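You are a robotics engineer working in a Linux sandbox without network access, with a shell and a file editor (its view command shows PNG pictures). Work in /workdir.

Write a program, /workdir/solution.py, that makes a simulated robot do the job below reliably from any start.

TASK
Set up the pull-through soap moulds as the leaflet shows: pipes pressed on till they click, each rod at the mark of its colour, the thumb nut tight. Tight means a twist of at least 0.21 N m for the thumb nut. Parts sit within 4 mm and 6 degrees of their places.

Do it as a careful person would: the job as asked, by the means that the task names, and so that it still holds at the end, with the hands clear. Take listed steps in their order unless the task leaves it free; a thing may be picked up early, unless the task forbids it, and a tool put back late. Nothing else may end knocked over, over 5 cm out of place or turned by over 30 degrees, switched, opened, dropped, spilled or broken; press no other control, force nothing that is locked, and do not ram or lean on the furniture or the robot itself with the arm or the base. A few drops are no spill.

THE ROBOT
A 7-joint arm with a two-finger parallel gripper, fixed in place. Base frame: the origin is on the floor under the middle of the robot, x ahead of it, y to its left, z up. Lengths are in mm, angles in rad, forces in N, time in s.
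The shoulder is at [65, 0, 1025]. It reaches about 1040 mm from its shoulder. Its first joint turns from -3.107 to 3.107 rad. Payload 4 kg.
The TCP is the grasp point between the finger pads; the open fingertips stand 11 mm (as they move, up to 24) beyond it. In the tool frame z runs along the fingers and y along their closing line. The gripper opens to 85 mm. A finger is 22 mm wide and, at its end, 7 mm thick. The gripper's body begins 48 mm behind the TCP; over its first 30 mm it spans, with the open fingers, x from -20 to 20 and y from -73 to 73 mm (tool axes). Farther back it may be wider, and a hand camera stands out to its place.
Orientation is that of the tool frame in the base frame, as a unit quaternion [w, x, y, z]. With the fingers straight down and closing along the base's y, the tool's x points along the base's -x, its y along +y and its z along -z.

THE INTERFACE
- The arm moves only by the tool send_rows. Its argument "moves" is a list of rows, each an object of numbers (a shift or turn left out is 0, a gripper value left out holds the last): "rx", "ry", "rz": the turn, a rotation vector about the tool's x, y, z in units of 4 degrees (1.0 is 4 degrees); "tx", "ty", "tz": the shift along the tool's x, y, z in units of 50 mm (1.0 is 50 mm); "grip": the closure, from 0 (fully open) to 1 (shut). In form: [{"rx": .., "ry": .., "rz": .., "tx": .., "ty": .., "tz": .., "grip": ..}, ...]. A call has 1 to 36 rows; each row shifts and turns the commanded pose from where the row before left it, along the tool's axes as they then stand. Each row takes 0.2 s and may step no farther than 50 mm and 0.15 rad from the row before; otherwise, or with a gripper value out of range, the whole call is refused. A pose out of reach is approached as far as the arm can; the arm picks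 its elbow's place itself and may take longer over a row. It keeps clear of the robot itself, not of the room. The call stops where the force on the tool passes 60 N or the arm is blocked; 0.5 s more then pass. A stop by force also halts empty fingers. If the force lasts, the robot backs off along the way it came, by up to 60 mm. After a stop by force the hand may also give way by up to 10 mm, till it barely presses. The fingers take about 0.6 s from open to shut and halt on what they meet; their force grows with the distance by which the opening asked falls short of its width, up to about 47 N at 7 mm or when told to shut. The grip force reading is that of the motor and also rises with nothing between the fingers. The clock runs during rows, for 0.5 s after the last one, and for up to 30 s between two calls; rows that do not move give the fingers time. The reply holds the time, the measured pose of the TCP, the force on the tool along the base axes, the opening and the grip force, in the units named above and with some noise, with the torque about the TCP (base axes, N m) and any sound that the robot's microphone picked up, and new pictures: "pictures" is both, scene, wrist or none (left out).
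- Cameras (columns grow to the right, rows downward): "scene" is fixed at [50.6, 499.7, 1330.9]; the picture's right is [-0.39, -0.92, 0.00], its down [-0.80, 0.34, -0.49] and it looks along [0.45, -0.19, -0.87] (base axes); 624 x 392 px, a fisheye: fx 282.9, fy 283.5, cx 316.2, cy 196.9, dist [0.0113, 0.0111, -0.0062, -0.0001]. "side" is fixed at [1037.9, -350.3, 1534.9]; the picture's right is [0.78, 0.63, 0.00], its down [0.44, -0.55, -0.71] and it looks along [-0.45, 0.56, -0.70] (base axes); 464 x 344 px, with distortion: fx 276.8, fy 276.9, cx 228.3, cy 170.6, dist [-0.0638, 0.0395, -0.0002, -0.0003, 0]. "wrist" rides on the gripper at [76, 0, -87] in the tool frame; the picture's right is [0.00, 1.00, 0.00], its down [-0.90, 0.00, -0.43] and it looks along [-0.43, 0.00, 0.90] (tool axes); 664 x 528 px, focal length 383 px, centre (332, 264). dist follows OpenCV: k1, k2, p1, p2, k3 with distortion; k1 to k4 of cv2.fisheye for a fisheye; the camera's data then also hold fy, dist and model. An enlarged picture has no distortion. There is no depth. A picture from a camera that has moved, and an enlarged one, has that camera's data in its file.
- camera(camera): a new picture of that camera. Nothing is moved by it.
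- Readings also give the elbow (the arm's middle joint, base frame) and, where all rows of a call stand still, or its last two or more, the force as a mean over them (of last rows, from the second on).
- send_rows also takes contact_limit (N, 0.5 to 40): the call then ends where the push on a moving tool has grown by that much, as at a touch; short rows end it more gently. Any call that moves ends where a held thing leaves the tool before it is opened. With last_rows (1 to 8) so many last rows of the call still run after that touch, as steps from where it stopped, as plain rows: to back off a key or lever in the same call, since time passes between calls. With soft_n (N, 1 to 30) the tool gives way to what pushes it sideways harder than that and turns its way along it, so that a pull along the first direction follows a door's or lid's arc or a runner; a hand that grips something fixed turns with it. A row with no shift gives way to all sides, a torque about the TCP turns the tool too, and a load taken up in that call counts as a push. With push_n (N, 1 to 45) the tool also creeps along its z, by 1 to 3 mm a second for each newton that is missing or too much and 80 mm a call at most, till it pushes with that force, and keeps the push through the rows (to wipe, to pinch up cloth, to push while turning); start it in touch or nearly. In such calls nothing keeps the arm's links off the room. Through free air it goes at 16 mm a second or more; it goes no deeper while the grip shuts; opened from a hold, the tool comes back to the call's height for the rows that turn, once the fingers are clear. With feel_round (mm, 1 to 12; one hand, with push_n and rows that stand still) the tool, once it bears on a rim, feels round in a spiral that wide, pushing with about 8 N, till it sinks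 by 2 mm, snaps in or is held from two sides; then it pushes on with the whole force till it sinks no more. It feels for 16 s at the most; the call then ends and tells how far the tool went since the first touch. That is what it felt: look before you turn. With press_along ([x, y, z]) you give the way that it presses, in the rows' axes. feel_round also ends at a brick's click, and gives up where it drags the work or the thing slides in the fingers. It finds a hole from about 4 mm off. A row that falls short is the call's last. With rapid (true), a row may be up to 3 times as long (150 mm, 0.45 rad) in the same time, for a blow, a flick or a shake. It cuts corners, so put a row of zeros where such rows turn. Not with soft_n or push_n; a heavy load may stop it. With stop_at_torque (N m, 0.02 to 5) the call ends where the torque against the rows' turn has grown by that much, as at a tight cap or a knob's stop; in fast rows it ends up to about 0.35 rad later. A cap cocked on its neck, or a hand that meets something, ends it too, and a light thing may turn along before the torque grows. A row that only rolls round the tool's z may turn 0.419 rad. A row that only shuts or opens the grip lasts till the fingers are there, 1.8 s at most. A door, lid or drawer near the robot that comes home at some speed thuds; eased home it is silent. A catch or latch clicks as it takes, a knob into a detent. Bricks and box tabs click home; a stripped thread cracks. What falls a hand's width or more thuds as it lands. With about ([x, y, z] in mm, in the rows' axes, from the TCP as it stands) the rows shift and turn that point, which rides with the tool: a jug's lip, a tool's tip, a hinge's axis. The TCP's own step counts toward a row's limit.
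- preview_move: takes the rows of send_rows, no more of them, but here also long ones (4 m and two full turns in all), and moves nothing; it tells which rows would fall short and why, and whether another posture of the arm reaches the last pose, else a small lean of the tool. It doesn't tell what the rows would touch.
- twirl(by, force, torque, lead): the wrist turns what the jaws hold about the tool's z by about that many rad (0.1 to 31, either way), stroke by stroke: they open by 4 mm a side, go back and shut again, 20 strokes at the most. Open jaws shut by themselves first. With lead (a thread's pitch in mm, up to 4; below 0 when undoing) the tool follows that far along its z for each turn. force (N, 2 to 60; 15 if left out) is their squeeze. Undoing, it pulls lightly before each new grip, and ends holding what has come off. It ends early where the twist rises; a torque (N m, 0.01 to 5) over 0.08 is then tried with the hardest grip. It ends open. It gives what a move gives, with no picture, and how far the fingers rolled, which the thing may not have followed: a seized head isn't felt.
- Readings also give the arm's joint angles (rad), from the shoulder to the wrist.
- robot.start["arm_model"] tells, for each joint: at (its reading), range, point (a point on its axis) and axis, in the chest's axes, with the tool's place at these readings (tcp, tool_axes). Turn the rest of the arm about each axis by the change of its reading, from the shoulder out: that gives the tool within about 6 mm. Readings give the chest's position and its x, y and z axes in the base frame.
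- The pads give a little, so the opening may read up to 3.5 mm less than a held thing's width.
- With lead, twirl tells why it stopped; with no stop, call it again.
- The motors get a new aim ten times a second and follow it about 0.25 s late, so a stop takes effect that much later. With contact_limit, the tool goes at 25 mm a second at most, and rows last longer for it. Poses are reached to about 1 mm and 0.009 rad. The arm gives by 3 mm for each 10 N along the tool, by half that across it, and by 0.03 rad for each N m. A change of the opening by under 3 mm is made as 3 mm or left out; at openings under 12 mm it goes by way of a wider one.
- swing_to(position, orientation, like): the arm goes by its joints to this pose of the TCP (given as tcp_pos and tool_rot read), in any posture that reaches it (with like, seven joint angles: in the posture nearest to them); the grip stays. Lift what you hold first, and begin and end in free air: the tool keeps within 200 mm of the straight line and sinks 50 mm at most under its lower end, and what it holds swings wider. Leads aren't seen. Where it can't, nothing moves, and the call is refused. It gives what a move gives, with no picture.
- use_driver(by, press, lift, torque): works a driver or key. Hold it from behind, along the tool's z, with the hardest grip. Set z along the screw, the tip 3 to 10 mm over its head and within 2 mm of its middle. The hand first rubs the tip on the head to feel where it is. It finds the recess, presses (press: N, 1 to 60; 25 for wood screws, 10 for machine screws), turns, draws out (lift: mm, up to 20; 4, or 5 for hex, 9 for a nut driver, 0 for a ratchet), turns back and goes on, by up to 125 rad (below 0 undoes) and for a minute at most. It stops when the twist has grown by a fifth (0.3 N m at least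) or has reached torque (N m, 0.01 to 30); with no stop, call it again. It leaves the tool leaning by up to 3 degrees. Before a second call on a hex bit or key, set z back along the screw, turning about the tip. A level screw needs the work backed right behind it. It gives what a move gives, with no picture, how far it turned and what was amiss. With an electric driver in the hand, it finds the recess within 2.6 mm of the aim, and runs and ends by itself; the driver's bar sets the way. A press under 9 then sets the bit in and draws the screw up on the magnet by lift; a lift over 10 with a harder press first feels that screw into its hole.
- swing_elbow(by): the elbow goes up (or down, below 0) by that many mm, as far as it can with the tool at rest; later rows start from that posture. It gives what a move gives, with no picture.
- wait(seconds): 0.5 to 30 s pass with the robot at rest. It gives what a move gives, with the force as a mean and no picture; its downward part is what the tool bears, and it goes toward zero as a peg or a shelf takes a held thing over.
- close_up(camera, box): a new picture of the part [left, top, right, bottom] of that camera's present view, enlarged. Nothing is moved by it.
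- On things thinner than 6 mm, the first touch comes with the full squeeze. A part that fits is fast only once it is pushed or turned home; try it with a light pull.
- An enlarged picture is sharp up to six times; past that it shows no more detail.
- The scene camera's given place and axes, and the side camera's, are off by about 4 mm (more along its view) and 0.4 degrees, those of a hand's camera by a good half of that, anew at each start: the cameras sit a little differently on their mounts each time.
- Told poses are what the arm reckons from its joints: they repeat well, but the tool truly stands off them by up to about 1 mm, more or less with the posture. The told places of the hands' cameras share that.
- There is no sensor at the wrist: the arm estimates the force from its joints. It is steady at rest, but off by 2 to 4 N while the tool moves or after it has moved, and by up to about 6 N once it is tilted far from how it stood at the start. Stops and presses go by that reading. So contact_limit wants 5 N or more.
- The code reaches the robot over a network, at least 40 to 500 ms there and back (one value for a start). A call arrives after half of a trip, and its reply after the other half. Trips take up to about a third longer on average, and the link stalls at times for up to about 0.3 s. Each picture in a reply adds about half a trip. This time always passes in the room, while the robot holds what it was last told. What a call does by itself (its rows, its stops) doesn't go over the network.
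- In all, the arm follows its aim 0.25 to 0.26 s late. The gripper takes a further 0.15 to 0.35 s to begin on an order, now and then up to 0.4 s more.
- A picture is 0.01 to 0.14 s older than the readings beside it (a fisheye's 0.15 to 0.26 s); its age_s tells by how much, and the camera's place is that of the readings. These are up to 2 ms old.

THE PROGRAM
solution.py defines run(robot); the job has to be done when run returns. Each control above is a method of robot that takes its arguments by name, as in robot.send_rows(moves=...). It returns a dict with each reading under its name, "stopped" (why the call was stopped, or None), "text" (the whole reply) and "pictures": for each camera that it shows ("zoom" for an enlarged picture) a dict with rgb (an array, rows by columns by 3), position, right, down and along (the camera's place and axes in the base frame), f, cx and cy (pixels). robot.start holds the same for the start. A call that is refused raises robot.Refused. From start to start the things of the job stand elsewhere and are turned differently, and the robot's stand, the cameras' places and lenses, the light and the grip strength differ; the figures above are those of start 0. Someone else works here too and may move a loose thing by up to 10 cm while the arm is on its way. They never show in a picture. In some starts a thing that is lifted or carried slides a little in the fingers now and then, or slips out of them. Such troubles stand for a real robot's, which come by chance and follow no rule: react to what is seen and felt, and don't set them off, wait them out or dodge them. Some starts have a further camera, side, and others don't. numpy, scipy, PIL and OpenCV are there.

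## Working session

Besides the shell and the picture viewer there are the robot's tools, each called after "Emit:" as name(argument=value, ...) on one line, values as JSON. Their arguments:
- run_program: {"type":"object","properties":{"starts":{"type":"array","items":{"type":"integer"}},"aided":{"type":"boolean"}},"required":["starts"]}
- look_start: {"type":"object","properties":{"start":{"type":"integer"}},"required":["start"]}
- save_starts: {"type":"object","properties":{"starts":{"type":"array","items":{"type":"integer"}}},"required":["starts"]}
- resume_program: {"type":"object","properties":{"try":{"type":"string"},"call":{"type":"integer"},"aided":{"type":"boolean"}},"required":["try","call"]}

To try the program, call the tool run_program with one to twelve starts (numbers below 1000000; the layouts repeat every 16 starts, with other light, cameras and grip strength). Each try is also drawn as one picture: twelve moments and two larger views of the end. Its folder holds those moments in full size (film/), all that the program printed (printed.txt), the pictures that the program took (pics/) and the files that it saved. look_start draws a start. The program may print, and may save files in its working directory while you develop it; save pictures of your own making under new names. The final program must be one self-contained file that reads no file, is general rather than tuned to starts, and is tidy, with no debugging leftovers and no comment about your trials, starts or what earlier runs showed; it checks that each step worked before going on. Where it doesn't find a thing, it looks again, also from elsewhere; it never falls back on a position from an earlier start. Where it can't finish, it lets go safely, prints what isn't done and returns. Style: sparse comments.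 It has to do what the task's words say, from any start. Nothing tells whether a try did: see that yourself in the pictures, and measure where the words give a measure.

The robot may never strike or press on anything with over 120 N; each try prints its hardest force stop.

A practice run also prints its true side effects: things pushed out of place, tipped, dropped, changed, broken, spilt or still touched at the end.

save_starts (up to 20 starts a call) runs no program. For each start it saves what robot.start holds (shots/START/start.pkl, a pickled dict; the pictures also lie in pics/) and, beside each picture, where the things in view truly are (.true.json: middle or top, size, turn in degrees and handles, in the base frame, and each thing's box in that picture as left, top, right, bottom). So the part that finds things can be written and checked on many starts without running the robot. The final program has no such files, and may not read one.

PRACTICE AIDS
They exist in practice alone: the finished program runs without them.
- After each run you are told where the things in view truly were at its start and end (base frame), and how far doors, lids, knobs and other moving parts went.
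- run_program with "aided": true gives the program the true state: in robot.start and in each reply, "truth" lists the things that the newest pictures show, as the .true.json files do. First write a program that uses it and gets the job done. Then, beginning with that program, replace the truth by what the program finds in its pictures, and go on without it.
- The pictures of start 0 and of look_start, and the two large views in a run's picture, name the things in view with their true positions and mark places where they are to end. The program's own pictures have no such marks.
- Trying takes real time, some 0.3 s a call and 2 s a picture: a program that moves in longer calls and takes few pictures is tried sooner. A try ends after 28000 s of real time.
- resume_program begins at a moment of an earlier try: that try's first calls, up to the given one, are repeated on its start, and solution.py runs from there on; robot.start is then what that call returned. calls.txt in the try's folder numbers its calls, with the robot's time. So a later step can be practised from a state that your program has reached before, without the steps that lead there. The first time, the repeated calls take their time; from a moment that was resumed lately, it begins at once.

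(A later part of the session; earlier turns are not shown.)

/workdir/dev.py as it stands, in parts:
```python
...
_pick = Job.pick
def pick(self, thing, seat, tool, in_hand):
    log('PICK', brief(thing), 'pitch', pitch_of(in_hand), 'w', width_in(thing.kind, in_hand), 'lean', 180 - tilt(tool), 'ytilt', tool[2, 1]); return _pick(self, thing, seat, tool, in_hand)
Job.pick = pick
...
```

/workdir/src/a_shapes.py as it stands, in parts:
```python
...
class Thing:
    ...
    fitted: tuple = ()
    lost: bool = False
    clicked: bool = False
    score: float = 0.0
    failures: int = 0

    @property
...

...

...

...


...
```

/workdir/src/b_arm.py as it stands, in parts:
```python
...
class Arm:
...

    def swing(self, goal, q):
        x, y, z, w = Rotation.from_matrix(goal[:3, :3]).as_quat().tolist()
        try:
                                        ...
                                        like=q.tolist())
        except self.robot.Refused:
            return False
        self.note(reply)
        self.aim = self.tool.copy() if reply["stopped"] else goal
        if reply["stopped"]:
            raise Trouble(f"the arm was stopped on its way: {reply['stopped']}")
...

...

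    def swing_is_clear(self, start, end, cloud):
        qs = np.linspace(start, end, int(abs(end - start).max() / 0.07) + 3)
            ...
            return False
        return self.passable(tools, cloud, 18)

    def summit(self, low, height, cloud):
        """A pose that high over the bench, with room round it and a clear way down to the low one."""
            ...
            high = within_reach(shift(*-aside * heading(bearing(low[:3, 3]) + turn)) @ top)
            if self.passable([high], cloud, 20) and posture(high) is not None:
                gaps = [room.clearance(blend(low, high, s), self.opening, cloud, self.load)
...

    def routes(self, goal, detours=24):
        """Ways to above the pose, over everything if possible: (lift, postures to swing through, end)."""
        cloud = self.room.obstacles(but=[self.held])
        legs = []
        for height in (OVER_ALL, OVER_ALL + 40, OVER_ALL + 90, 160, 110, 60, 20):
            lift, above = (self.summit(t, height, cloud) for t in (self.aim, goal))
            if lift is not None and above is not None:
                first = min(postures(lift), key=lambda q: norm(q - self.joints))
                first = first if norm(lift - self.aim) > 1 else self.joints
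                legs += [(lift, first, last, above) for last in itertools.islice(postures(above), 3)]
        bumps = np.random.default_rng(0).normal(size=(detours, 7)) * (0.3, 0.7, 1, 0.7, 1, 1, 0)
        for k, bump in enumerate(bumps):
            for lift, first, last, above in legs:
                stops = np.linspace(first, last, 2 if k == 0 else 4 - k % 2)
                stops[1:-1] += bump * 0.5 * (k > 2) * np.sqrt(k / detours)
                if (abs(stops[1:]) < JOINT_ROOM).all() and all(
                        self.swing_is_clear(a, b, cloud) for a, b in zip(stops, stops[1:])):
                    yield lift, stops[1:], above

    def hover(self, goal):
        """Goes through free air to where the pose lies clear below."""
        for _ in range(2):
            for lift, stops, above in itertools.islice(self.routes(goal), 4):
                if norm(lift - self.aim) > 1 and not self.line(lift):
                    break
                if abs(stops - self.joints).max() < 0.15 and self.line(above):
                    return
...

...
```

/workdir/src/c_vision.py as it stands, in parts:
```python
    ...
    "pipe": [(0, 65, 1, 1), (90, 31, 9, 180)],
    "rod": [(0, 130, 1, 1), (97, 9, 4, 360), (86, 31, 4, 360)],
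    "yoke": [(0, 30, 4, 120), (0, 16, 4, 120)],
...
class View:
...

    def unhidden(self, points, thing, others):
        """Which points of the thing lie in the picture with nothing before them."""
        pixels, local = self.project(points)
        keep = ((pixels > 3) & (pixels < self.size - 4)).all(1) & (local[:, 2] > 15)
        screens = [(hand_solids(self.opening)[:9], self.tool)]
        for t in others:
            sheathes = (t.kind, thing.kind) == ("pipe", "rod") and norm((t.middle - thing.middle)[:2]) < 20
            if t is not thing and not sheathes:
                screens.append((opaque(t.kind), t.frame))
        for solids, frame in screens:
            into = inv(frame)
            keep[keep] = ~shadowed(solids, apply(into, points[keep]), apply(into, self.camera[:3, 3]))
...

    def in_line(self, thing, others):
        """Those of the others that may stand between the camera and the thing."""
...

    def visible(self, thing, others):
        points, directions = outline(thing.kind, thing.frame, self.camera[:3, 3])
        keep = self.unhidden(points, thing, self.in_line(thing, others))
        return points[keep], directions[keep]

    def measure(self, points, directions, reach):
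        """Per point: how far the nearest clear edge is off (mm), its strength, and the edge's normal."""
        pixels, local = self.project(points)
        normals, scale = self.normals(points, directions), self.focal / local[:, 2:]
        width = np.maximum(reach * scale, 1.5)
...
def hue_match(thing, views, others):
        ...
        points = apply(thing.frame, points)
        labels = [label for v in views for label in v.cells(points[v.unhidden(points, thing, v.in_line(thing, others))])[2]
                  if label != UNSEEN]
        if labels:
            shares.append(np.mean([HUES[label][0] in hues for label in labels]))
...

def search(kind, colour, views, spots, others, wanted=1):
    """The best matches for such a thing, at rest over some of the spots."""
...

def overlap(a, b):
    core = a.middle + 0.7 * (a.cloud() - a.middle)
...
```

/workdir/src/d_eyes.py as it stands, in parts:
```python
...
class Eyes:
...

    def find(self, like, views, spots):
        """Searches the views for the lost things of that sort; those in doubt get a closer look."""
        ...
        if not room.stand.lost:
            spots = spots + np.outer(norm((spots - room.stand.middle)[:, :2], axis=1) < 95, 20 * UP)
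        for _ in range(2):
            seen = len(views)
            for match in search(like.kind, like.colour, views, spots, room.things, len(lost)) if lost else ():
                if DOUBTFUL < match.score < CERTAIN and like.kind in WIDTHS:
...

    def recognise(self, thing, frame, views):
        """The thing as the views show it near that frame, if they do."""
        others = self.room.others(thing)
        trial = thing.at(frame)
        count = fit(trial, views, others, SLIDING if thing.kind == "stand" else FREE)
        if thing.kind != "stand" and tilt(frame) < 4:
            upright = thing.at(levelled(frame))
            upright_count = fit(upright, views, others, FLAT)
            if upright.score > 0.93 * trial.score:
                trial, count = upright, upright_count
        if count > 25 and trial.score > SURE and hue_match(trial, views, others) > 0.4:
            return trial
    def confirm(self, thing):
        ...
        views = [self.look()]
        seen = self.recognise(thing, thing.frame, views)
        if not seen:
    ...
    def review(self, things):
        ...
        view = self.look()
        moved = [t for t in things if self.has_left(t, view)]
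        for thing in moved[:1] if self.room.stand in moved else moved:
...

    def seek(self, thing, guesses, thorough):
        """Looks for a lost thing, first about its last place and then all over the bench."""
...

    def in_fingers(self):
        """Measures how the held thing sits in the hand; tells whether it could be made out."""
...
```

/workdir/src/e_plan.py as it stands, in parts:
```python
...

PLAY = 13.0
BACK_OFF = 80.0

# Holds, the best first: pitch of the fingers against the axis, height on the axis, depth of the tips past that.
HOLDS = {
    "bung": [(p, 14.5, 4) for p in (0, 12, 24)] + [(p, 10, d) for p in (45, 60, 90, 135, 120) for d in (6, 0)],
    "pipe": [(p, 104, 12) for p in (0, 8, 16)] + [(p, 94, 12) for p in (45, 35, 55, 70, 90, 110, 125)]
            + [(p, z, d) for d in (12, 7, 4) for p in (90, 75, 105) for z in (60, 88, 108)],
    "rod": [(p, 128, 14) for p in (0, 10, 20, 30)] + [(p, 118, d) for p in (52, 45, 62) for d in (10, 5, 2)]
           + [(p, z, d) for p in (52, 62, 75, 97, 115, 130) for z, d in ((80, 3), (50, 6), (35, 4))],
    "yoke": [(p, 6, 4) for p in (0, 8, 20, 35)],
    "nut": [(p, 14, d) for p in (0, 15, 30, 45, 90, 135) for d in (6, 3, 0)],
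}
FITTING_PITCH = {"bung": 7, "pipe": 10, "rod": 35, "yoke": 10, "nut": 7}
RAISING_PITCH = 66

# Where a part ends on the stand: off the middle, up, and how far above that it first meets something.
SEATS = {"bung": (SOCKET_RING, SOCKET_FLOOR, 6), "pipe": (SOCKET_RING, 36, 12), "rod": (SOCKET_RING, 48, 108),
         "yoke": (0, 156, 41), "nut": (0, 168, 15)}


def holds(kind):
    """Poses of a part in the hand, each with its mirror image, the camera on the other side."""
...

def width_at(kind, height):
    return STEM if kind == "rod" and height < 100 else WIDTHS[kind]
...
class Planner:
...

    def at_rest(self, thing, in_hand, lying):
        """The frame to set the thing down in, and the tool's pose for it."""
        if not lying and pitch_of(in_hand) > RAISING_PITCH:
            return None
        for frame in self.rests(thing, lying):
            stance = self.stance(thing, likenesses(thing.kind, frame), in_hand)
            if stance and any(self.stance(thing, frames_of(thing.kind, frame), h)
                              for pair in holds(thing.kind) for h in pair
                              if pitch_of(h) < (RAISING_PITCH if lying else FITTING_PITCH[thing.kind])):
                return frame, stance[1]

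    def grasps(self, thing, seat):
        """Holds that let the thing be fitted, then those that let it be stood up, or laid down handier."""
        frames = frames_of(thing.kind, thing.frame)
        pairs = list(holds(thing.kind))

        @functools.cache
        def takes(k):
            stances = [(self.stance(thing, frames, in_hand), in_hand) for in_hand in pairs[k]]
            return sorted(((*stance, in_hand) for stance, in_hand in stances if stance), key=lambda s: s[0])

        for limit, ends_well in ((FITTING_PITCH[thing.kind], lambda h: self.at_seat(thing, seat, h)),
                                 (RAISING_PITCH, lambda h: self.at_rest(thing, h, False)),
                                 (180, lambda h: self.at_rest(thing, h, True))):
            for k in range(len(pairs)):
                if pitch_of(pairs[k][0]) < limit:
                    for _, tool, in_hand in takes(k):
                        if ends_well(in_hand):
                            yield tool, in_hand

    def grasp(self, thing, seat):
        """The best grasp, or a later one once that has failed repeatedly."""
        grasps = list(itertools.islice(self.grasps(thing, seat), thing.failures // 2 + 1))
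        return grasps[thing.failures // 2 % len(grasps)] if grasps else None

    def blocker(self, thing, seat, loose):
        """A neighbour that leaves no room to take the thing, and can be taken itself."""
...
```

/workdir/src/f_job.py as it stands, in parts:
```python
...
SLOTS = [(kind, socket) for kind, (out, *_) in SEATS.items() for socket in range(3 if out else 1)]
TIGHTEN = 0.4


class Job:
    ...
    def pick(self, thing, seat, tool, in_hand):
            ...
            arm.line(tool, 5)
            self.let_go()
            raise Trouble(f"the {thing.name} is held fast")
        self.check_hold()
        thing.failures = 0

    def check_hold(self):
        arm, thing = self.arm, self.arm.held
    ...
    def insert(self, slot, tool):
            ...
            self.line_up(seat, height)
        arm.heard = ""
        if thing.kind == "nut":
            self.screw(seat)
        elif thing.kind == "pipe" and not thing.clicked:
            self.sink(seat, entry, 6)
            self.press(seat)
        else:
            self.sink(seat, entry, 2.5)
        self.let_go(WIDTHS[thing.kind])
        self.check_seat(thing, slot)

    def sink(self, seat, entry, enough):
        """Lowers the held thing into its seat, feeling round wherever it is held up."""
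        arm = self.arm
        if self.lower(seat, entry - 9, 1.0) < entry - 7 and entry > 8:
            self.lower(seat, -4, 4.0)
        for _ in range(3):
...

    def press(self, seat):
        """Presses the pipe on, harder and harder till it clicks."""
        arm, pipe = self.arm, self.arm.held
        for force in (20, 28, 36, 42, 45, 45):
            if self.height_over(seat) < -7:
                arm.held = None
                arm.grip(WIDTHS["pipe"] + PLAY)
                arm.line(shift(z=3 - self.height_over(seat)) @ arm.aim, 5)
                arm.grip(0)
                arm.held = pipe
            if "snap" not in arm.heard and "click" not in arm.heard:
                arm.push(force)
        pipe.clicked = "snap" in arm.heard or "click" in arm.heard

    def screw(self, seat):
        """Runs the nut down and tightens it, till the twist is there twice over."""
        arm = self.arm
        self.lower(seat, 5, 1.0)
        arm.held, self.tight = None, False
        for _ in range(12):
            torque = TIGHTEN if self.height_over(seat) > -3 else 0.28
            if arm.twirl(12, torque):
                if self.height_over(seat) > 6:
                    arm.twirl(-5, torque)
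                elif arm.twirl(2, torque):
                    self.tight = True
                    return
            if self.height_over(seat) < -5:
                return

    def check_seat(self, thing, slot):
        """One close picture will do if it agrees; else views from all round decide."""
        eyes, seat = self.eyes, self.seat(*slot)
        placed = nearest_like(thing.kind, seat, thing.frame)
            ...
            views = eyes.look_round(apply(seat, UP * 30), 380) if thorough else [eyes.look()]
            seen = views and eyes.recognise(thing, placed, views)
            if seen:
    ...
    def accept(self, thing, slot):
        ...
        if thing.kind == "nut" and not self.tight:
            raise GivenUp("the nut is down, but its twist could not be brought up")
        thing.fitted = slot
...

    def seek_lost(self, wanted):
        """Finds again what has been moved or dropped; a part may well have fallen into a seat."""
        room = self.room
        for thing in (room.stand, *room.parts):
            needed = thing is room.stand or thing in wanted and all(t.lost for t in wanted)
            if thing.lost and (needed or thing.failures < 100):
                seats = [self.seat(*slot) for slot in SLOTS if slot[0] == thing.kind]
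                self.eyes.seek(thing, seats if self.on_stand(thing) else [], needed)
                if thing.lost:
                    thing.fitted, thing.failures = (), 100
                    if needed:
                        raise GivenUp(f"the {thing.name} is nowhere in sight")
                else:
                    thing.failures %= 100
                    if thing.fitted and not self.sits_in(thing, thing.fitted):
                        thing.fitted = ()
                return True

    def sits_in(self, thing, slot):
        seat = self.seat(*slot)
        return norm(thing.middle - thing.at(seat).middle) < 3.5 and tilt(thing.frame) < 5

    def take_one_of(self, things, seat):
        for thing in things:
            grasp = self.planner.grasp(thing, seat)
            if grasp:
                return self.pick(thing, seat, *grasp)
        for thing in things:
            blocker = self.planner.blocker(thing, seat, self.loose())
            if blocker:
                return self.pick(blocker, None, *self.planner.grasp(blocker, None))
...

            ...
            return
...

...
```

```bash
cd /workdir; cp -r src src_old2; python3 - <<'EOF'
import re
def sub(path, old, new, count=1):
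    s = open(path).read()
    assert s.count(old) >= 1, (path, old)
    open(path, 'w').write(s.replace(old, new, count))

A, B, C, D, E, F = ['src/' + n for n in ('a_shapes.py', 'b_arm.py', 'c_vision.py', 'd_eyes.py', 'e_plan.py', 'f_job.py')]
sub(A, '''    lost: bool = False
    clicked: bool = False
''', '''    lost: bool = False
    sought: bool = False
    steady: bool = False
    clicked: bool = False
''')

# arm
sub(B, '''    def swing(self, goal, q):
''', '''    def swing(self, goal, q, splits=2):
        """Goes by the joints; in halves where the whole would tip a held thing too far."""
''')
sub(B, '''        except self.robot.Refused:
            return False
        self.note(reply)''', '''        except self.robot.Refused:
            half = (self.joints + q) / 2
            return (splits > 0 and self.swing(forward(half)[0], half, splits - 1)
                    and self.swing(goal, q, splits - 1))
        self.note(reply)''')
sub(B, "def swing_is_clear(self, start, end, cloud):", "def swing_is_clear(self, start, end, cloud, margin):")
sub(B, "return self.passable(tools, cloud, 18)", "return self.passable(tools, cloud, margin)")
sub(B, "def summit(self, low, height, cloud):", "def summit(self, low, height, cloud, margin):")
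sub(B, "if self.passable([high], cloud, 20) and", "if self.passable([high], cloud, margin + 2) and")
s = open(B).read()
a, b = s.index("    def routes("), s.index("    def hover(")
s = s[:a] + '''    def routes(self, goal, detours=24):
        """Ways to above the pose, low with a load and else over everything: (lift, postures, end)."""
        cloud = self.room.obstacles(but=[self.held])

        @functools.cache
        def legs(height, margin):
            lift, above = (self.summit(t, height, cloud, margin) for t in (self.aim, goal))
            if lift is None or above is None:
                return []
            first = min(postures(lift), key=lambda q: norm(q - self.joints))
            first = first if norm(lift - self.aim) > 1 else self.joints
            return [(lift, first, last, above) for last in itertools.islice(postures(above), 3)]

        levels = [(height, 18) for height in (OVER_ALL, OVER_ALL + 40, OVER_ALL + 90, 160, 110, 60, 20)]
        if self.held:
            levels = [(height, 30) for height in (55, 95, 135, 175)] + levels
        bumps = np.random.default_rng(0).normal(size=(detours, 7)) * (0.3, 0.7, 1, 0.7, 1, 1, 0)
        for (k, bump), (height, margin) in itertools.product(enumerate(bumps), levels):
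            for lift, first, last, above in legs(height, margin):
                stops = np.linspace(first, last, 2 if k == 0 else 4 - k % 2)
                stops[1:-1] += bump * 0.5 * (k > 2) * np.sqrt(k / detours)
                if (abs(stops[1:]) < JOINT_ROOM).all() and all(
                        self.swing_is_clear(a, b, cloud, margin) for a, b in zip(stops, stops[1:])):
                    yield lift, stops[1:], above

''' + s[b:]
open(B, 'w').write(s)

# vision
s = open(C).read()
a, b = s.index("def search("), s.index("def overlap(")
s = s[:a] + '''def resting_guesses(kind, colour, views, spots, count):
    """Rough frames of such a thing at rest over some of the spots, for each way of resting the best few."""
    groups = paint(kind, colour)
    (anchor, *_), hues = groups[0]
    for lean, height, step, period in RESTS[kind]:
        places = spots + UP * height
        places = places[hue_share(views, places[:, None], hues) > 0.4]
        guesses = []
        for turn in np.radians(np.arange(0, period, step)):
            frame = spin("z", turn) @ spin("x", np.radians(lean)) @ shift(*-anchor)
            left, match = places, np.ones(len(places))
            for points, hues_there in groups:
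                match = match * hue_share(views, apply(frame, points) + left[:, None], hues_there) ** (1 / len(groups))
                good = match > (0.4 if kind == "pipe" else 0.6)
                left, match = left[good], match[good]
            tiles = np.floor(left / (64, 64, 16)) @ (1, 1e3, 1e6)
            for tile in np.unique(tiles):
                here = left[tiles == tile]
                scores = edge_match(kind, frame, here, views) * match[tiles == tile]
                guesses.append((scores.max(), shift(*here[scores.argmax()]) @ frame))
        yield from (frame for _, frame in sorted(guesses, key=lambda g: -g[0])[:count])


def search(kind, colour, views, spots, others, wanted=1, hints=()):
    """The best matches for such a thing, at rest over the spots or near the hinted frames."""
    slack = FLAT if kind in ("stand", "leaflet") else FREE
    guesses = [(frame, [t for t in others if t.kind == kind]) for frame in hints]
    guesses += [(frame, others) for frame in resting_guesses(kind, colour, views, spots, 4 * wanted + 2)]
    matches = []
    for frame, rivals in guesses:
        thing = Thing(kind, frame, colour)
        count = refine(thing, views, others, slack)[1]
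        if thing.score > 0.3:
            count = fit(thing, views, others, slack)
        thing.score *= hue_match(thing, views, others)
        matches.append((thing.score ** 4 * count, thing, rivals))
    chosen = []
    for _, thing, rivals in sorted(matches, key=lambda m: -m[0]):
        if len(chosen) < wanted and not any(overlap(thing, t) for t in [*rivals, *chosen]):
            chosen.append(thing)
    return chosen


''' + s[b:]
open(C, 'w').write(s)
sub(C, "(97, 9, 4, 360), (86, 31, 4, 360)]", "(97, 9, 4, 360), (86, 31, 4, 360)]")

# eyes
sub(D, "def find(self, like, views, spots):", "def find(self, like, views, spots, hints=()):")
sub(D, '''            spots = spots + np.outer(norm((spots - room.stand.middle)[:, :2], axis=1) < 95, 20 * UP)
''', '''            spots = np.vstack([spots, spots[norm((spots - room.stand.middle)[:, :2], axis=1) < 95] + 20 * UP])
''')
sub(D, "room.things, len(lost)) if lost else ():", "room.things, len(lost), hints) if lost else ():")
sub(D, '''    def recognise(self, thing, frame, views):
        """The thing as the views show it near that frame, if they do."""
        others = self.room.others(thing)
        trial = thing.at(frame)
        count = fit(trial, views, others, SLIDING if thing.kind == "stand" else FREE)
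        if thing.kind != "stand" and tilt(frame) < 4:
            upright = thing.at(levelled(frame))
            upright_count = fit(upright, views, others, FLAT)
            if upright.score > 0.93 * trial.score:
                trial, count = upright, upright_count
''', '''    def recognise(self, thing, frame, views, slack):
        """The thing as the views show it near that frame, if they do; within the slack if that will do."""
        others = self.room.others(thing)
        trial = thing.at(levelled(frame) if tilt(frame) < 4 else frame)
        count = fit(trial, views, others, slack)
        if thing.kind != "stand":
            free = thing.at(frame)
            free_count = fit(free, views, others)
            if trial.score < 0.9 * free.score:
                trial, count = free, free_count
''')
sub(D, "seen = self.recognise(thing, thing.frame, views)", "seen = self.recognise(thing, thing.frame, views, SLIDING)")
sub(D, "moved = [t for t in things if self.has_left(t, view)]", "moved = [t for t in things if not t.steady and self.has_left(t, view)]")
s = open(D).read()
a, b = s.index("    def seek("), s.index("    def in_fingers(")
s = s[:a] + '''    def seek(self, thing, hints, thorough):
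        """Looks for a lost thing, first about its last place and then all over the bench."""
        room, before = self.room, thing.middle
        last = np.r_[before[:2], room.level]
        room.unknown = max(LENGTHS[t.kind] for t in (room.stand, *room.parts) if t.lost) + 20
        try:
            views = self.look_round(last + UP * (90 if hints else 30), 440) if thing.frame[2, 3] else []
            if views:
                self.find(thing, views, room.spots[norm(room.spots - last, axis=1) < 250], [thing.frame, *hints])
            for sweep in SWEEPS if thorough else SWEEPS[:1]:
                if thing.lost:
                    views += self.sweep(*sweep)
                    self.find(thing, views, room.spots)
        finally:
            room.unknown = 0.0
        thing.sought = thing.lost
        thing.steady = norm(thing.middle - before) < 5

''' + s[b:]
open(D, 'w').write(s)
EOF
grep -n "def find" -A22 src/d_eyes.py
```

```text
88:    def find(self, like, views, spots, hints=()):
89-        """Searches the views for the lost things of that sort; those in doubt get a closer look."""
90-        room = self.room
91-        lost = [t for t in (room.stand, room.leaflet, *room.parts) if t.lost and t.name == like.name]
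92-        if not room.stand.lost:
93-            spots = np.vstack([spots, spots[norm((spots - room.stand.middle)[:, :2], axis=1) < 95] + 20 * UP])
94-        for _ in range(2):
95-            seen = len(views)
96-            for match in search(like.kind, like.colour, views, spots, room.things, len(lost), hints) if lost else ():
97-                if DOUBTFUL < match.score < CERTAIN and like.kind in WIDTHS:
98-                    closer = self.look_round(match.middle, 360)
99-                    views += closer
100-                    fit(match, closer or views, room.things)
101-                    match.score *= hue_match(match, closer or views, room.things)
102-                if match.score > SURE:
103-                    self.place(lost.pop(0), match.frame, views)
104-            if len(views) == seen:
105-                break
106-
107-    def survey(self):
108-        room = self.room
109-        views = []
110-        for sweep in SWEEPS:
```

```bash
cd /workdir; cat > ed.py <<'EOF'
A, B, C, D, E, F = ['/workdir/src/' + n for n in ('a_shapes.py', 'b_arm.py', 'c_vision.py', 'd_eyes.py', 'e_plan.py', 'f_job.py')]
def sub(path, old, new, count=1):
    s = open(path).read()
    assert s.count(old) >= 1, (path, old)
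    open(path, 'w').write(s.replace(old, new, count))
def between(path, start, end, new):
    s = open(path).read()
    a = s.index(start); b = s.index(end, a) if end else len(s)
    open(path, 'w').write(s[:a] + new + s[b:])
EOF
python3 - <<'EOF'
from ed import *
sub(C, '''    def unhidden(self, points, thing, others):
        """Which points of the thing lie in the picture with nothing before them."""
        pixels, local = self.project(points)
        keep = ((pixels > 3) & (pixels < self.size - 4)).all(1) & (local[:, 2] > 15)
        screens = [(hand_solids(self.opening)[:9], self.tool)]
        for t in others:
            sheathes = (t.kind, thing.kind) == ("pipe", "rod") and norm((t.middle - thing.middle)[:2]) < 20
            if t is not thing and not sheathes:
                screens.append((opaque(t.kind), t.frame))
        for solids, frame in screens:
''', '''    def unhidden(self, points, thing, others):
        """Which points of the thing lie in the picture with nothing before them."""
        pixels, local = self.project(points)
        keep = ((pixels > 3) & (pixels < self.size - 4)).all(1) & (local[:, 2] > 15)
        way = np.linspace(self.camera[:3, 3], thing.middle, 12)
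        screens = [(opaque(t.kind), t.frame) for t in others if t is not thing
                   and norm(way - t.middle, axis=1).min() < SPANS[t.kind] + SPANS[thing.kind] + 10]
        for solids, frame in [(hand_solids(self.opening)[:9], self.tool), *screens]:
''')
between(C, "    def in_line(", "    def measure(", '''    def visible(self, thing, others):
        """The thing's edges that show; a rod's show through its pipe."""
        if thing.kind == "rod":
            others = [t for t in others if t.kind != "pipe" or norm((t.middle - thing.middle)[:2]) > 20]
        points, directions = outline(thing.kind, thing.frame, self.camera[:3, 3])
        keep = self.unhidden(points, thing, others)
        return points[keep], directions[keep]

''')
sub(C, '''        labels = [label for v in views for label in v.cells(points[v.unhidden(points, thing, v.in_line(thing, others))])[2]
                  if label != UNSEEN]
''', '''        labels = [label for v in views for label in v.cells(points[v.unhidden(points, thing, others)])[2]
                  if label != UNSEEN]
''')

between(E, "PLAY = 13.0", "# Where a part ends", '''PLAY = 13.0
BACK_OFF = 80.0
COMFORTABLE = 3.0

# Holds, the best first: pitch of the fingers against the axis, height on the axis, depth of the tips past that.
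HOLDS = {
    "bung": [(p, 14.5, 4) for p in (0, 12, 24)] + [(p, 10, d) for p in (45, 60, 90, 135, 120) for d in (6, 0)]
            + [(p, 10, 2) for p in (180, 160)],
    "pipe": [(p, 104, 12) for p in (0, 8, 16)] + [(p, 94, 12) for p in (45, 35, 55, 70, 90, 110, 125)]
            + [(p, z, d) for d in (12, 7, 4) for p in (90, 75, 105) for z in (60, 88, 108)],
    "rod": [(p, 128, 14) for p in (0, 10, 20, 30)] + [(p, 118, d) for p in (52, 45, 62) for d in (10, 5)]
           + [(p, z, d) for p in (52, 62, 97, 75, 115, 130) for z, d in ((72, 4), (50, 6), (35, 4))],
    "yoke": [(p, 6, 4) for p in (0, 8, 20, 35)],
    "nut": [(p, 14, d) for p in (0, 15, 30, 45, 90, 135) for d in (6, 3, 0)] + [(p, 12, 3) for p in (180, 160)],
}
RAISING_HOLDS = {"bung": (45, 10, 6), "pipe": (45, 94, 12), "rod": (52, 72, 4), "yoke": (35, 6, 4), "nut": (45, 14, 3)}
FITTING_PITCH = {"bung": 7, "pipe": 10, "rod": 35, "yoke": 10, "nut": 7}
RAISING_PITCH = 66

''')
between(E, "def holds(kind):", "def width_at(", '''def hold(kind, pitch, height, depth):
    """The part's poses in the hand, with the camera on either side; on a stem it has to face the disc."""
    width = width_at(kind, height)
    hand = (shift(22 * (kind == "yoke"), 0, height) @ spin("y", np.radians(pitch)) @ spin("x", np.pi)
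            @ shift(z=depth - fingertip(width)))
    return [inv(hand @ spin("z", a)) for a in ((0,) if width == STEM and pitch < RAISING_PITCH else (np.pi, 0))]


''')
between(E, "    def at_rest(", "    def grasp(self", '''    def at_rest(self, thing, in_hand, lying):
        """The frame to set the thing down in, so that it is easy to take again, and the tool's pose for it."""
        if not lying and pitch_of(in_hand) > RAISING_PITCH:
            return None
        kind = thing.kind
        next_holds = hold(kind, *(RAISING_HOLDS[kind] if lying else HOLDS[kind][0]))
        options = []
        for frame in self.rests(thing, lying):
            frames = frames_of(kind, frame)
            onward = [s[0] for s in (self.stance(thing, frames, h) for h in next_holds) if s]
            stance = onward and self.stance(thing, likenesses(kind, frame), in_hand)
            if stance:
                options.append((max(stance[0], min(onward)), frame, stance[1]))
                if options[-1][0] < COMFORTABLE:
                    break
        return min(options, key=lambda o: o[0])[1:] if options else None

    def grasps(self, thing, seat):
        """Holds that let the thing be fitted; else stood up; else laid down handier; else just moved."""
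        frames = frames_of(thing.kind, thing.frame)

        @functools.cache
        def takes(how):
            stances = [(self.stance(thing, frames, in_hand), in_hand) for in_hand in hold(thing.kind, *how)]
            return sorted(((*stance, in_hand) for stance, in_hand in stances if stance), key=lambda s: s[0])

        for limit, ends_well in ((FITTING_PITCH[thing.kind], lambda h: self.at_seat(thing, seat, h)),
                                 (RAISING_PITCH, lambda h: self.at_rest(thing, h, False)),
                                 (150, lambda h: self.at_rest(thing, h, True)),
                                 (np.inf, lambda h: True)):
            for easy, how in itertools.product((True, False), HOLDS[thing.kind]):
                for cost, tool, in_hand in takes(how) if how[0] < limit else ():
                    if (cost < COMFORTABLE) == easy and ends_well(in_hand):
                        yield tool, in_hand

''')
EOF
cat > u6.py <<'EOF'
from st import *
import time
h = hold('rod', 52, 72, 4)[0]; print('disc in hand', h[:3, 3], 'handle', apply(h, UP * 140))
def dry(run, name, verbose=True):
    j = load(run, name); r, a, p = j.room, j.arm, j.planner
    out = []
    def move(tool):
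        t0 = time.process_time()
        route = next(a.routes(tool), None)
        if route is None: out.append('NOROUTE'); a.joints = posture(tool)
        else:
            lift, stops, above = route
            if a.held: out.append('^%d/%d%s' % (r.headroom(lift, a.opening, a.load), r.headroom(above, a.opening, a.load), '*' * (len(stops) - 1)))
            a.joints = min(postures(tool), key=lambda q: norm(q - stops[-1]), default=stops[-1])
        a.aim = tool
    def pick(thing, seat, tool, in_hand):
        a.opening = 85; move(tool @ shift(z=-BACK_OFF)); w = width_in(thing.kind, in_hand)
        cost = p.stance(thing, [thing.frame if 0 else tool @ in_hand], in_hand)
        out.append(f'{thing.name}:p{pitch_of(in_hand):.0f}{"s" * (w == 5)}(c{cost[0]:.1f})')
        a.held, a.in_hand, a.opening, a.aim = thing, in_hand, w, shift(z=30) @ tool; thing.frame = a.aim @ in_hand
        a.joints = min(postures(a.aim), key=lambda q: norm(q - a.joints))
    def leave(tool, frame):
        a.held.frame = frame; a.held = None; a.opening += PLAY; a.aim = tool @ shift(z=-BACK_OFF)
        a.joints = min(postures(a.aim), key=lambda q: norm(q - a.joints))
    def set_down():
        rest = p.at_rest(a.held, a.in_hand, False) or p.at_rest(a.held, a.in_hand, True)
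        if not rest: raise GivenUp('no rest')
        move(shift(z=30) @ rest[1]); out.append('down@%d,%d' % tuple(rest[0][:2, 3]) + 'L' * (tilt(rest[0]) > 45)); leave(rest[1], rest[0])
    def insert(slot, tool):
        move(shift(z=SEATS[slot[0]][2] + 25) @ tool); t = a.held; t.fitted = slot; leave(tool, tool @ a.in_hand); out.append('OK|')
    j.pick, j.set_down, j.insert, j.seek_lost = pick, set_down, insert, lambda w: False
    for t in r.parts:
        if t.lost: out.append('LOST ' + t.name)
    t0 = time.process_time()
    try:
        for _ in range(60):
            if not j.undone(): break
            j.advance(j.undone()[0])
        else: out.append('LOOP')
    except (Trouble, GivenUp, IndexError) as e: out.append('FAIL ' + str(e))
    print(run, 'cpu %.0f' % (time.process_time() - t0), ' '.join(out), flush=True)
if __name__ == '__main__':
    for run in sys.argv[1:]:
        d = glob.glob(f'runs/{run}*')[0]
        dry(run, min(int(f.split('_')[-1][:-4]) for f in glob.glob(d + '/state_*.pkl')))
EOF
(python3 u6.py 020_start1{6,7,8,9} > o1.txt 2>&1 &  python3 u6.py 020_start2{1,2,3} > o2.txt 2>&1; wait); cat o1.txt o2.txt
```

```text
disc in hand [56.74 -0.   64.77] handle [-53.58   0.   -21.42]
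Traceback (most recent call last):
  File "/workdir/u6.py", line 45, in <module>
    dry(run, min(int(f.split('_')[-1][:-4]) for f in glob.glob(d + '/state_*.pkl')))
    ~~~^^^^^^^^^^^^^^^^^^^^^^^^^^^^^^^^^^^^^^^^^^^^^^^^^^^^^^^^^^^^^^^^^^^^^^^^^^^^^
  File "/workdir/u6.py", line 38, in dry
    j.advance(j.undone()[0])
    ~~~~~~~~~^^^^^^^^^^^^^^^
  File "src", line 1611, in advance
  File "/workdir/u6.py", line 28, in set_down
    move(shift(z=30) @ rest[1]); out.append('down@%d,%d' % tuple(rest[0][:2, 3]) + 'L' * (tilt(rest[0]) > 45)); leave(rest[1], rest[0])
                                                                                   ~~~~^~~~~~~~~~~~~~~~~~~~~~
TypeError: can't multiply sequence by non-int of type 'numpy.bool'
disc in hand [56.74 -0.   64.77] handle [-53.58   0.   -21.42]
Traceback (most recent call last):
  File "/workdir/u6.py", line 45, in <module>
    dry(run, min(int(f.split('_')[-1][:-4]) for f in glob.glob(d + '/state_*.pkl')))
    ~~~^^^^^^^^^^^^^^^^^^^^^^^^^^^^^^^^^^^^^^^^^^^^^^^^^^^^^^^^^^^^^^^^^^^^^^^^^^^^^
  File "/workdir/u6.py", line 38, in dry
    j.advance(j.undone()[0])
    ~~~~~~~~~^^^^^^^^^^^^^^^
  File "src", line 1611, in advance
  File "/workdir/u6.py", line 28, in set_down
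    move(shift(z=30) @ rest[1]); out.append('down@%d,%d' % tuple(rest[0][:2, 3]) + 'L' * (tilt(rest[0]) > 45)); leave(rest[1], rest[0])
                                                                                   ~~~~^~~~~~~~~~~~~~~~~~~~~~
TypeError: can't multiply sequence by non-int of type 'numpy.bool'
```

```bash
cd /workdir; python3 - <<'EOF'
from ed import *
between(F, "    def pick(", "    def check_hold(", '''    def close_on(self, thing, tool, in_hand):
        arm = self.arm
        width = width_in(thing.kind, in_hand)
        thing.failures += 1
        arm.grip(FULL_OPEN if width > 30 else 60)
        self.approach(tool @ shift(z=-BACK_OFF))
        self.eyes.confirm(thing)
        stance = self.planner.stance(thing, frames_of(thing.kind, thing.frame), in_hand, near=tool)
        if not stance or norm((stance[1] - tool)[:3, :3]) > 0.45:
            raise Trouble(f"the {thing.name} lies otherwise than it seemed")
        tool = stance[1]
        arm.grip(width + PLAY)
        arm.go(tool @ shift(z=-BACK_OFF + 20))
        if not arm.line(tool, 5, contact_limit=7):
            if norm((arm.tool - tool)[:3, 3]) > 4:
                self.back_off()
                raise Trouble(f"the fingers met something at the {thing.name}")
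            arm.line(arm.tool @ shift(z=-1))
        arm.grip(0)
        if not max(width - 4, 1) < arm.opening < width + 2.5:
            self.let_go(width)
            raise Trouble(f"the fingers missed the {thing.name}")
        arm.held, arm.in_hand, thing.steady = thing, in_hand, False

    def pick(self, thing, tool, in_hand):
        arm = self.arm
        self.close_on(thing, tool, in_hand)
        low = arm.aim
        if not arm.line(shift(z=30) @ low, 5, contact_limit=20) and arm.tool[2, 3] < low[2, 3] + 15:
            arm.line(low, 5)
            self.let_go()
            raise Trouble(f"the {thing.name} is held fast")
        self.check_hold()
        thing.failures = 0

''')
sub(F, '''        self.let_go()
        self.eyes.confirm(thing)
''', '''        self.let_go()
        settled = thing.at(nearest_like(thing.kind, goal, thing.frame))
        thing.frame = shift(*(thing.middle - settled.middle)[:2]) @ settled.frame
        self.eyes.confirm(thing)
''')
between(F, "        arm.heard = \"\"\n        if thing.kind == \"nut\"", "    def sink(", '''        arm.heard = ""
        if thing.kind == "pipe" and not thing.clicked:
            self.sink(seat, entry, 6)
            self.press(seat)
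        else:
            self.sink(seat, entry, THREAD + 2 if thing.kind == "nut" else 2.5)
        self.finish(slot)

    def finish(self, slot):
        thing = self.arm.held
        if thing.kind == "nut":
            self.screw(self.seat(*slot))
        self.let_go(WIDTHS[thing.kind])
        self.check_seat(thing, slot)

''')
between(F, "    def press(", "    def check_seat(", '''    def press(self, seat):
        """Presses the pipe on, harder and harder till it clicks."""
        arm, pipe, start = self.arm, self.arm.held, self.arm.aim
        for force in (20, 28, 35, 41, 45, 45, None):
            if force:
                arm.push(force)
            else:
                arm.line(shift(z=-18) @ arm.aim, 1.5)
            arm.line(shift(z=arm.tool[2, 3] - start[2, 3]) @ start, 3)
            pipe.clicked = "snap" in arm.heard or "click" in arm.heard
            if pipe.clicked:
                return

    def screw(self, seat):
        """Runs the nut down and tightens it, till the twist is there twice over."""
        arm = self.arm
        height = min(self.height_over(seat), THREAD)
        home = pose(arm.aim[:3, :3], seat[:3, 3] + UP * inv(arm.in_hand)[2, 3])
        arm.held, self.tight = None, False
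        for _ in range(8):
            stopped = arm.twirl(12, TIGHTEN)
            height -= arm.reply.get("fingers rolled", 0) * PITCH / (2 * np.pi)
            if stopped and height > THREAD / 2:
                arm.twirl(-5, TIGHTEN)
                height = min(height + 1, THREAD)
            elif stopped and arm.twirl(2, TIGHTEN):
                self.tight = True
                return
            if arm.opening < WIDTHS["nut"] + 5:
                arm.grip(WIDTHS["nut"] + PLAY)
            arm.line(shift(z=max(height - 1, 0)) @ home, 3, contact_limit=8)

''')
sub(F, "seen = views and eyes.recognise(thing, placed, views)", "seen = views and eyes.recognise(thing, placed, views, FLAT)")
sub(F, "TIGHTEN = 0.4\n", "THREAD = 8.0\nTIGHTEN = 0.4\n")
sub(F, '''raise GivenUp("the nut is down, but its twist could not be brought up")''', '''raise Trouble("the nut is not tight")''')
between(F, "    def seek_lost(", "    def begin(", '''    def seek_lost(self, wanted):
        """Finds again what has been moved or dropped; a part may well have fallen into a seat."""
        room = self.room
        for thing in (room.stand, *room.parts):
            needed = thing is room.stand or thing in wanted and all(t.lost for t in wanted)
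            if thing.lost and (needed or not thing.sought):
                seats = [self.seat(*slot) for slot in SLOTS if slot[0] == thing.kind]
                self.eyes.seek(thing, seats if self.on_stand(thing) else [], needed)
                if thing.lost and needed:
                    raise GivenUp(f"the {thing.name} is nowhere in sight")
                if thing.fitted and (thing.lost or not self.sits_in(thing, thing.fitted)):
                    thing.fitted = ()
                return True

    def doubt(self, slot):
        """Has the missing parts, and those that the slot rests on, looked for again."""
        for thing in self.uncovered():
            thing.lost = thing.fitted[1] == slot[1] or not SEATS[slot[0]][0]
        for thing in self.room.parts:
            thing.sought = thing.steady = False

    def sits_in(self, thing, slot, higher=0.0):
        off = thing.middle - thing.at(self.seat(*slot)).middle
        return norm(off - UP * np.clip(off[2], 0, higher)) < 3.5 and tilt(thing.frame) < 5

    def take_one_of(self, things, seat):
        for thing in things:
            grasp = self.planner.grasp(thing, seat)
            if grasp:
                return self.pick(thing, *grasp)
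        for thing in things:
            blocker = self.planner.blocker(thing, seat, self.loose())
            if blocker:
                return self.pick(blocker, *self.planner.grasp(blocker, None))
        things[0].lost = True
        raise Trouble(f"there is no room to take the {things[0].name}")

    def advance(self, slot):
        """Takes the next step towards having that part in place."""
        arm, (kind, socket) = self.arm, slot
        colour = self.eyes.marks[socket] if kind == "rod" else ""
        wanted = [t for t in self.room.parts if (t.kind, t.colour) == (kind, colour) and not t.fitted]
        if self.seek_lost(wanted):
            return
        seat = self.seat(*slot)
        strays = [t for t in self.loose() if self.on_stand(t) and t not in wanted and t.failures < 6]
        if arm.held:
            stance = arm.held in wanted and not strays and self.planner.at_seat(arm.held, seat, arm.in_hand)
            return self.insert(slot, stance[1]) if stance else self.set_down()
        if strays:
            return self.take_one_of(strays, None)
        wanted = [t for t in wanted if not t.lost]
        for thing in wanted:
            if self.sits_in(thing, slot) and (kind in ("bung", "rod", "yoke") or thing.clicked):
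                return self.accept(thing, slot)
            grasp = kind == "nut" and self.sits_in(thing, slot, THREAD) and self.planner.grasp(thing, seat)
            if grasp:
                self.close_on(thing, *grasp)
                return self.finish(slot)
        wanted.sort(key=lambda t: (not self.on_stand(t), t.failures // 3, abs(t.frame[2, 2]) < 0.9))
        self.take_one_of(wanted, seat)

''')
sub(F, '''                raise GivenUp(f"the {slot[0]} could not be fitted")
''', '''                raise GivenUp(f"the {slot[0]} could not be fitted")
            if steps[slot] % 12 == 0:
                self.doubt(slot)
''')
sub('dev.py', '''def pick(self, thing, seat, tool, in_hand):''', '''def pick(self, thing, tool, in_hand):''')
sub('dev.py', '''return _pick(self, thing, seat, tool, in_hand)''', '''return _pick(self, thing, tool, in_hand)''')
sub('u6.py', "def pick(thing, seat, tool, in_hand):", "def pick(thing, tool, in_hand):")
sub('u6.py', "p.stance(thing, [thing.frame if 0 else tool @ in_hand], in_hand)", "p.stance(thing, [tool @ in_hand], in_hand)")
sub('u6.py', "'L' * (tilt(rest[0]) > 45)", "'L' * int(tilt(rest[0]) > 45)")
sub('u6.py', "h = hold('rod', 52, 72, 4)[0]; print('disc in hand', h[:3, 3], 'handle', apply(h, UP * 140))\n", "")
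EOF
(python3 u6.py 020_start1{6,7,8,9} > o1.txt 2>&1 &  python3 u6.py 020_start2{1,2,3} > o2.txt 2>&1; wait); cat o1.txt o2.txt
```

```text
020_start16 cpu 9 bung:p0(c0.0) ^95/95 OK| bung:p0(c0.1) ^175/175 OK| bung:p0(c0.2) ^175/175 OK| pipe:p0(c0.1) ^95/95 OK| pipe:p45(c0.6) ^135/135 down@432,208 pipe:p0(c0.2) ^55/73 OK| pipe:p70(c0.2) ^135/135 down@497,182L pipe:p45(c0.5) ^55/55 down@440,200 pipe:p0(c0.2) ^55/72 OK| pink rod:p10(c0.1) ^205/205 OK| green rod:p10(c0.1) ^205/205 OK| brown rod:p97s(c2.4) ^95/95 down@510,178L brown rod:p52s(c1.1) ^205/205* down@440,200 brown rod:p0(c0.2) ^55/180 OK| yoke:p0(c0.1) ^205/221 OK| nut:p0(c0.1) ^175/207 OK|
020_start17 cpu 11 green rod:p52s(c3.7) ^175/175 down@328,-488 bung:p0(c0.6) ^95/95 OK| bung:p0(c0.2) ^205/205 OK| bung:p0(c0.1) ^95/95 OK| pipe:p0(c0.1) ^95/95 OK| pipe:p45(c0.4) ^245/245* down@432,-432 pipe:p0(c0.1) ^204/205 OK| pipe:p45(c0.3) ^205/205* down@432,-432 pipe:p0(c0.1) ^204/205 OK| green rod:p0(c0.1) ^205/205 OK| brown rod:p0(c0.1) ^175/180 OK| pink rod:p0(c0.1) ^55/181 OK| yoke:p0(c0.5) ^205/221 OK| nut:p15(c0.1) ^55/55 down@360,-464 nut:p0(c0.1) ^205/207 OK|
020_start18 cpu 10 bung:p0(c0.1) ^95/95 OK| bung:p0(c0.6) ^95/95 OK| bung:p0(c0.1) ^205/205 OK| pipe:p0(c0.1) ^95/95 OK| pipe:p45(c0.7) ^245/245* down@360,-448 pipe:p0(c0.1) ^205/205 OK| pipe:p45(c0.4) ^205/205* down@344,-448 pipe:p0(c0.1) ^55/72 OK| pink rod:p97s(c0.1) ^175/175 down@343,-544L pink rod:p52s(c0.8) ^175/175* down@360,-472 pink rod:p0(c0.1) ^205/204 OK| green rod:p0(c0.1) ^205/205 OK| brown rod:p0(c0.1) ^174/180 OK| yoke:p0(c0.3) ^205/221 OK| nut:p0(c0.1) ^55/207 OK|
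020_start19 cpu 7 bung:p12(c0.1) ^205/205 down@376,248 bung:p0(c0.3) ^175/175 OK| bung:p0(c0.3) ^95/95 OK| bung:p24(c0.3) ^175/175 down@376,248 bung:p0(c0.3) ^95/95 OK| pipe:p8(c0.1) ^95/95 OK| pipe:p0(c0.1) ^55/72 OK| pipe:p45(c0.9) ^95/95 down@376,248 pipe:p0(c0.3) ^55/73 OK| pink rod:p0(c0.3) ^204/205 OK| green rod:p0(c0.1) ^244/245 OK| brown rod:p0(c0.2) ^175/181 OK| yoke:p0(c0.1) ^205/221 OK| nut:p0(c0.0) ^205/207 OK|
020_start21 cpu 10 green rod:p52s(c2.0) ^205/205* down@264,344 bung:p0(c2.5) ^175/175 OK| bung:p0(c0.1) ^95/95 OK| bung:p0(c0.3) ^135/135 OK| pipe:p0(c0.2) ^174/175 OK| pipe:p8(c0.2) ^95/95 OK| pipe:p70(c0.1) ^205/205 down@763,-61L pipe:p45(c0.4) ^95/95 down@688,-56 pipe:p0(c0.1) ^55/72 OK| pink rod:p10(c0.0) ^55/181 OK| green rod:p0(c0.3) ^54/180 OK| brown rod:p97s(c2.2) ^95/95 down@777,-62L brown rod:p52s(c0.3) ^245/245* down@680,-56 brown rod:p0(c0.1) ^54/180 OK| yoke:p0(c0.1) ^205/221 OK| nut:p0(c0.1) ^55/207 OK|
020_start22 cpu 9 bung:p12(c0.1) ^55/55 down@184,440 bung:p0(c0.2) ^135/135 OK| bung:p0(c0.3) ^135/135 OK| bung:p12(c0.2) ^175/175 down@184,440 bung:p0(c0.2) ^205/205 OK| pipe:p0(c0.3) ^55/72 OK| pipe:p45(c0.7) ^55/55 down@184,440 pipe:p0(c0.2) ^55/73 OK| pipe:p90(c3.3) ^55/55 down@236,469L pipe:p45(c1.2) ^135/135** down@184,440 pipe:p0(c0.2) ^205/205 OK| brown rod:p10(c0.1) ^205/205 OK| pink rod:p0(c0.2) ^175/181 OK| green rod:p0(c0.1) ^55/180 OK| yoke:p0(c0.1) ^205/221 OK| nut:p0(c0.2) ^55/207 OK|
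020_start23 cpu 9 bung:p0(c0.1) ^95/95 OK| bung:p0(c0.7) ^135/135 OK| bung:p0(c0.0) ^205/205 OK| pipe:p0(c0.1) ^95/95 OK| pipe:p45(c0.5) ^294/294* down@384,-128 pipe:p0(c0.4) ^55/73 OK| pipe:p45(c0.3) ^175/175 down@384,-128 pipe:p0(c0.4) ^55/72 OK| green rod:p0(c0.1) ^205/205 OK| brown rod:p97s(c1.4) ^175/175 down@413,-195L brown rod:p52s(c2.5) ^95/95 down@384,-128 brown rod:p0(c0.4) ^54/181 OK| pink rod:p0(c0.1) ^55/180 OK| yoke:p0(c0.2) ^205/221 OK| nut:p0(c0.1) ^175/207 OK|
```

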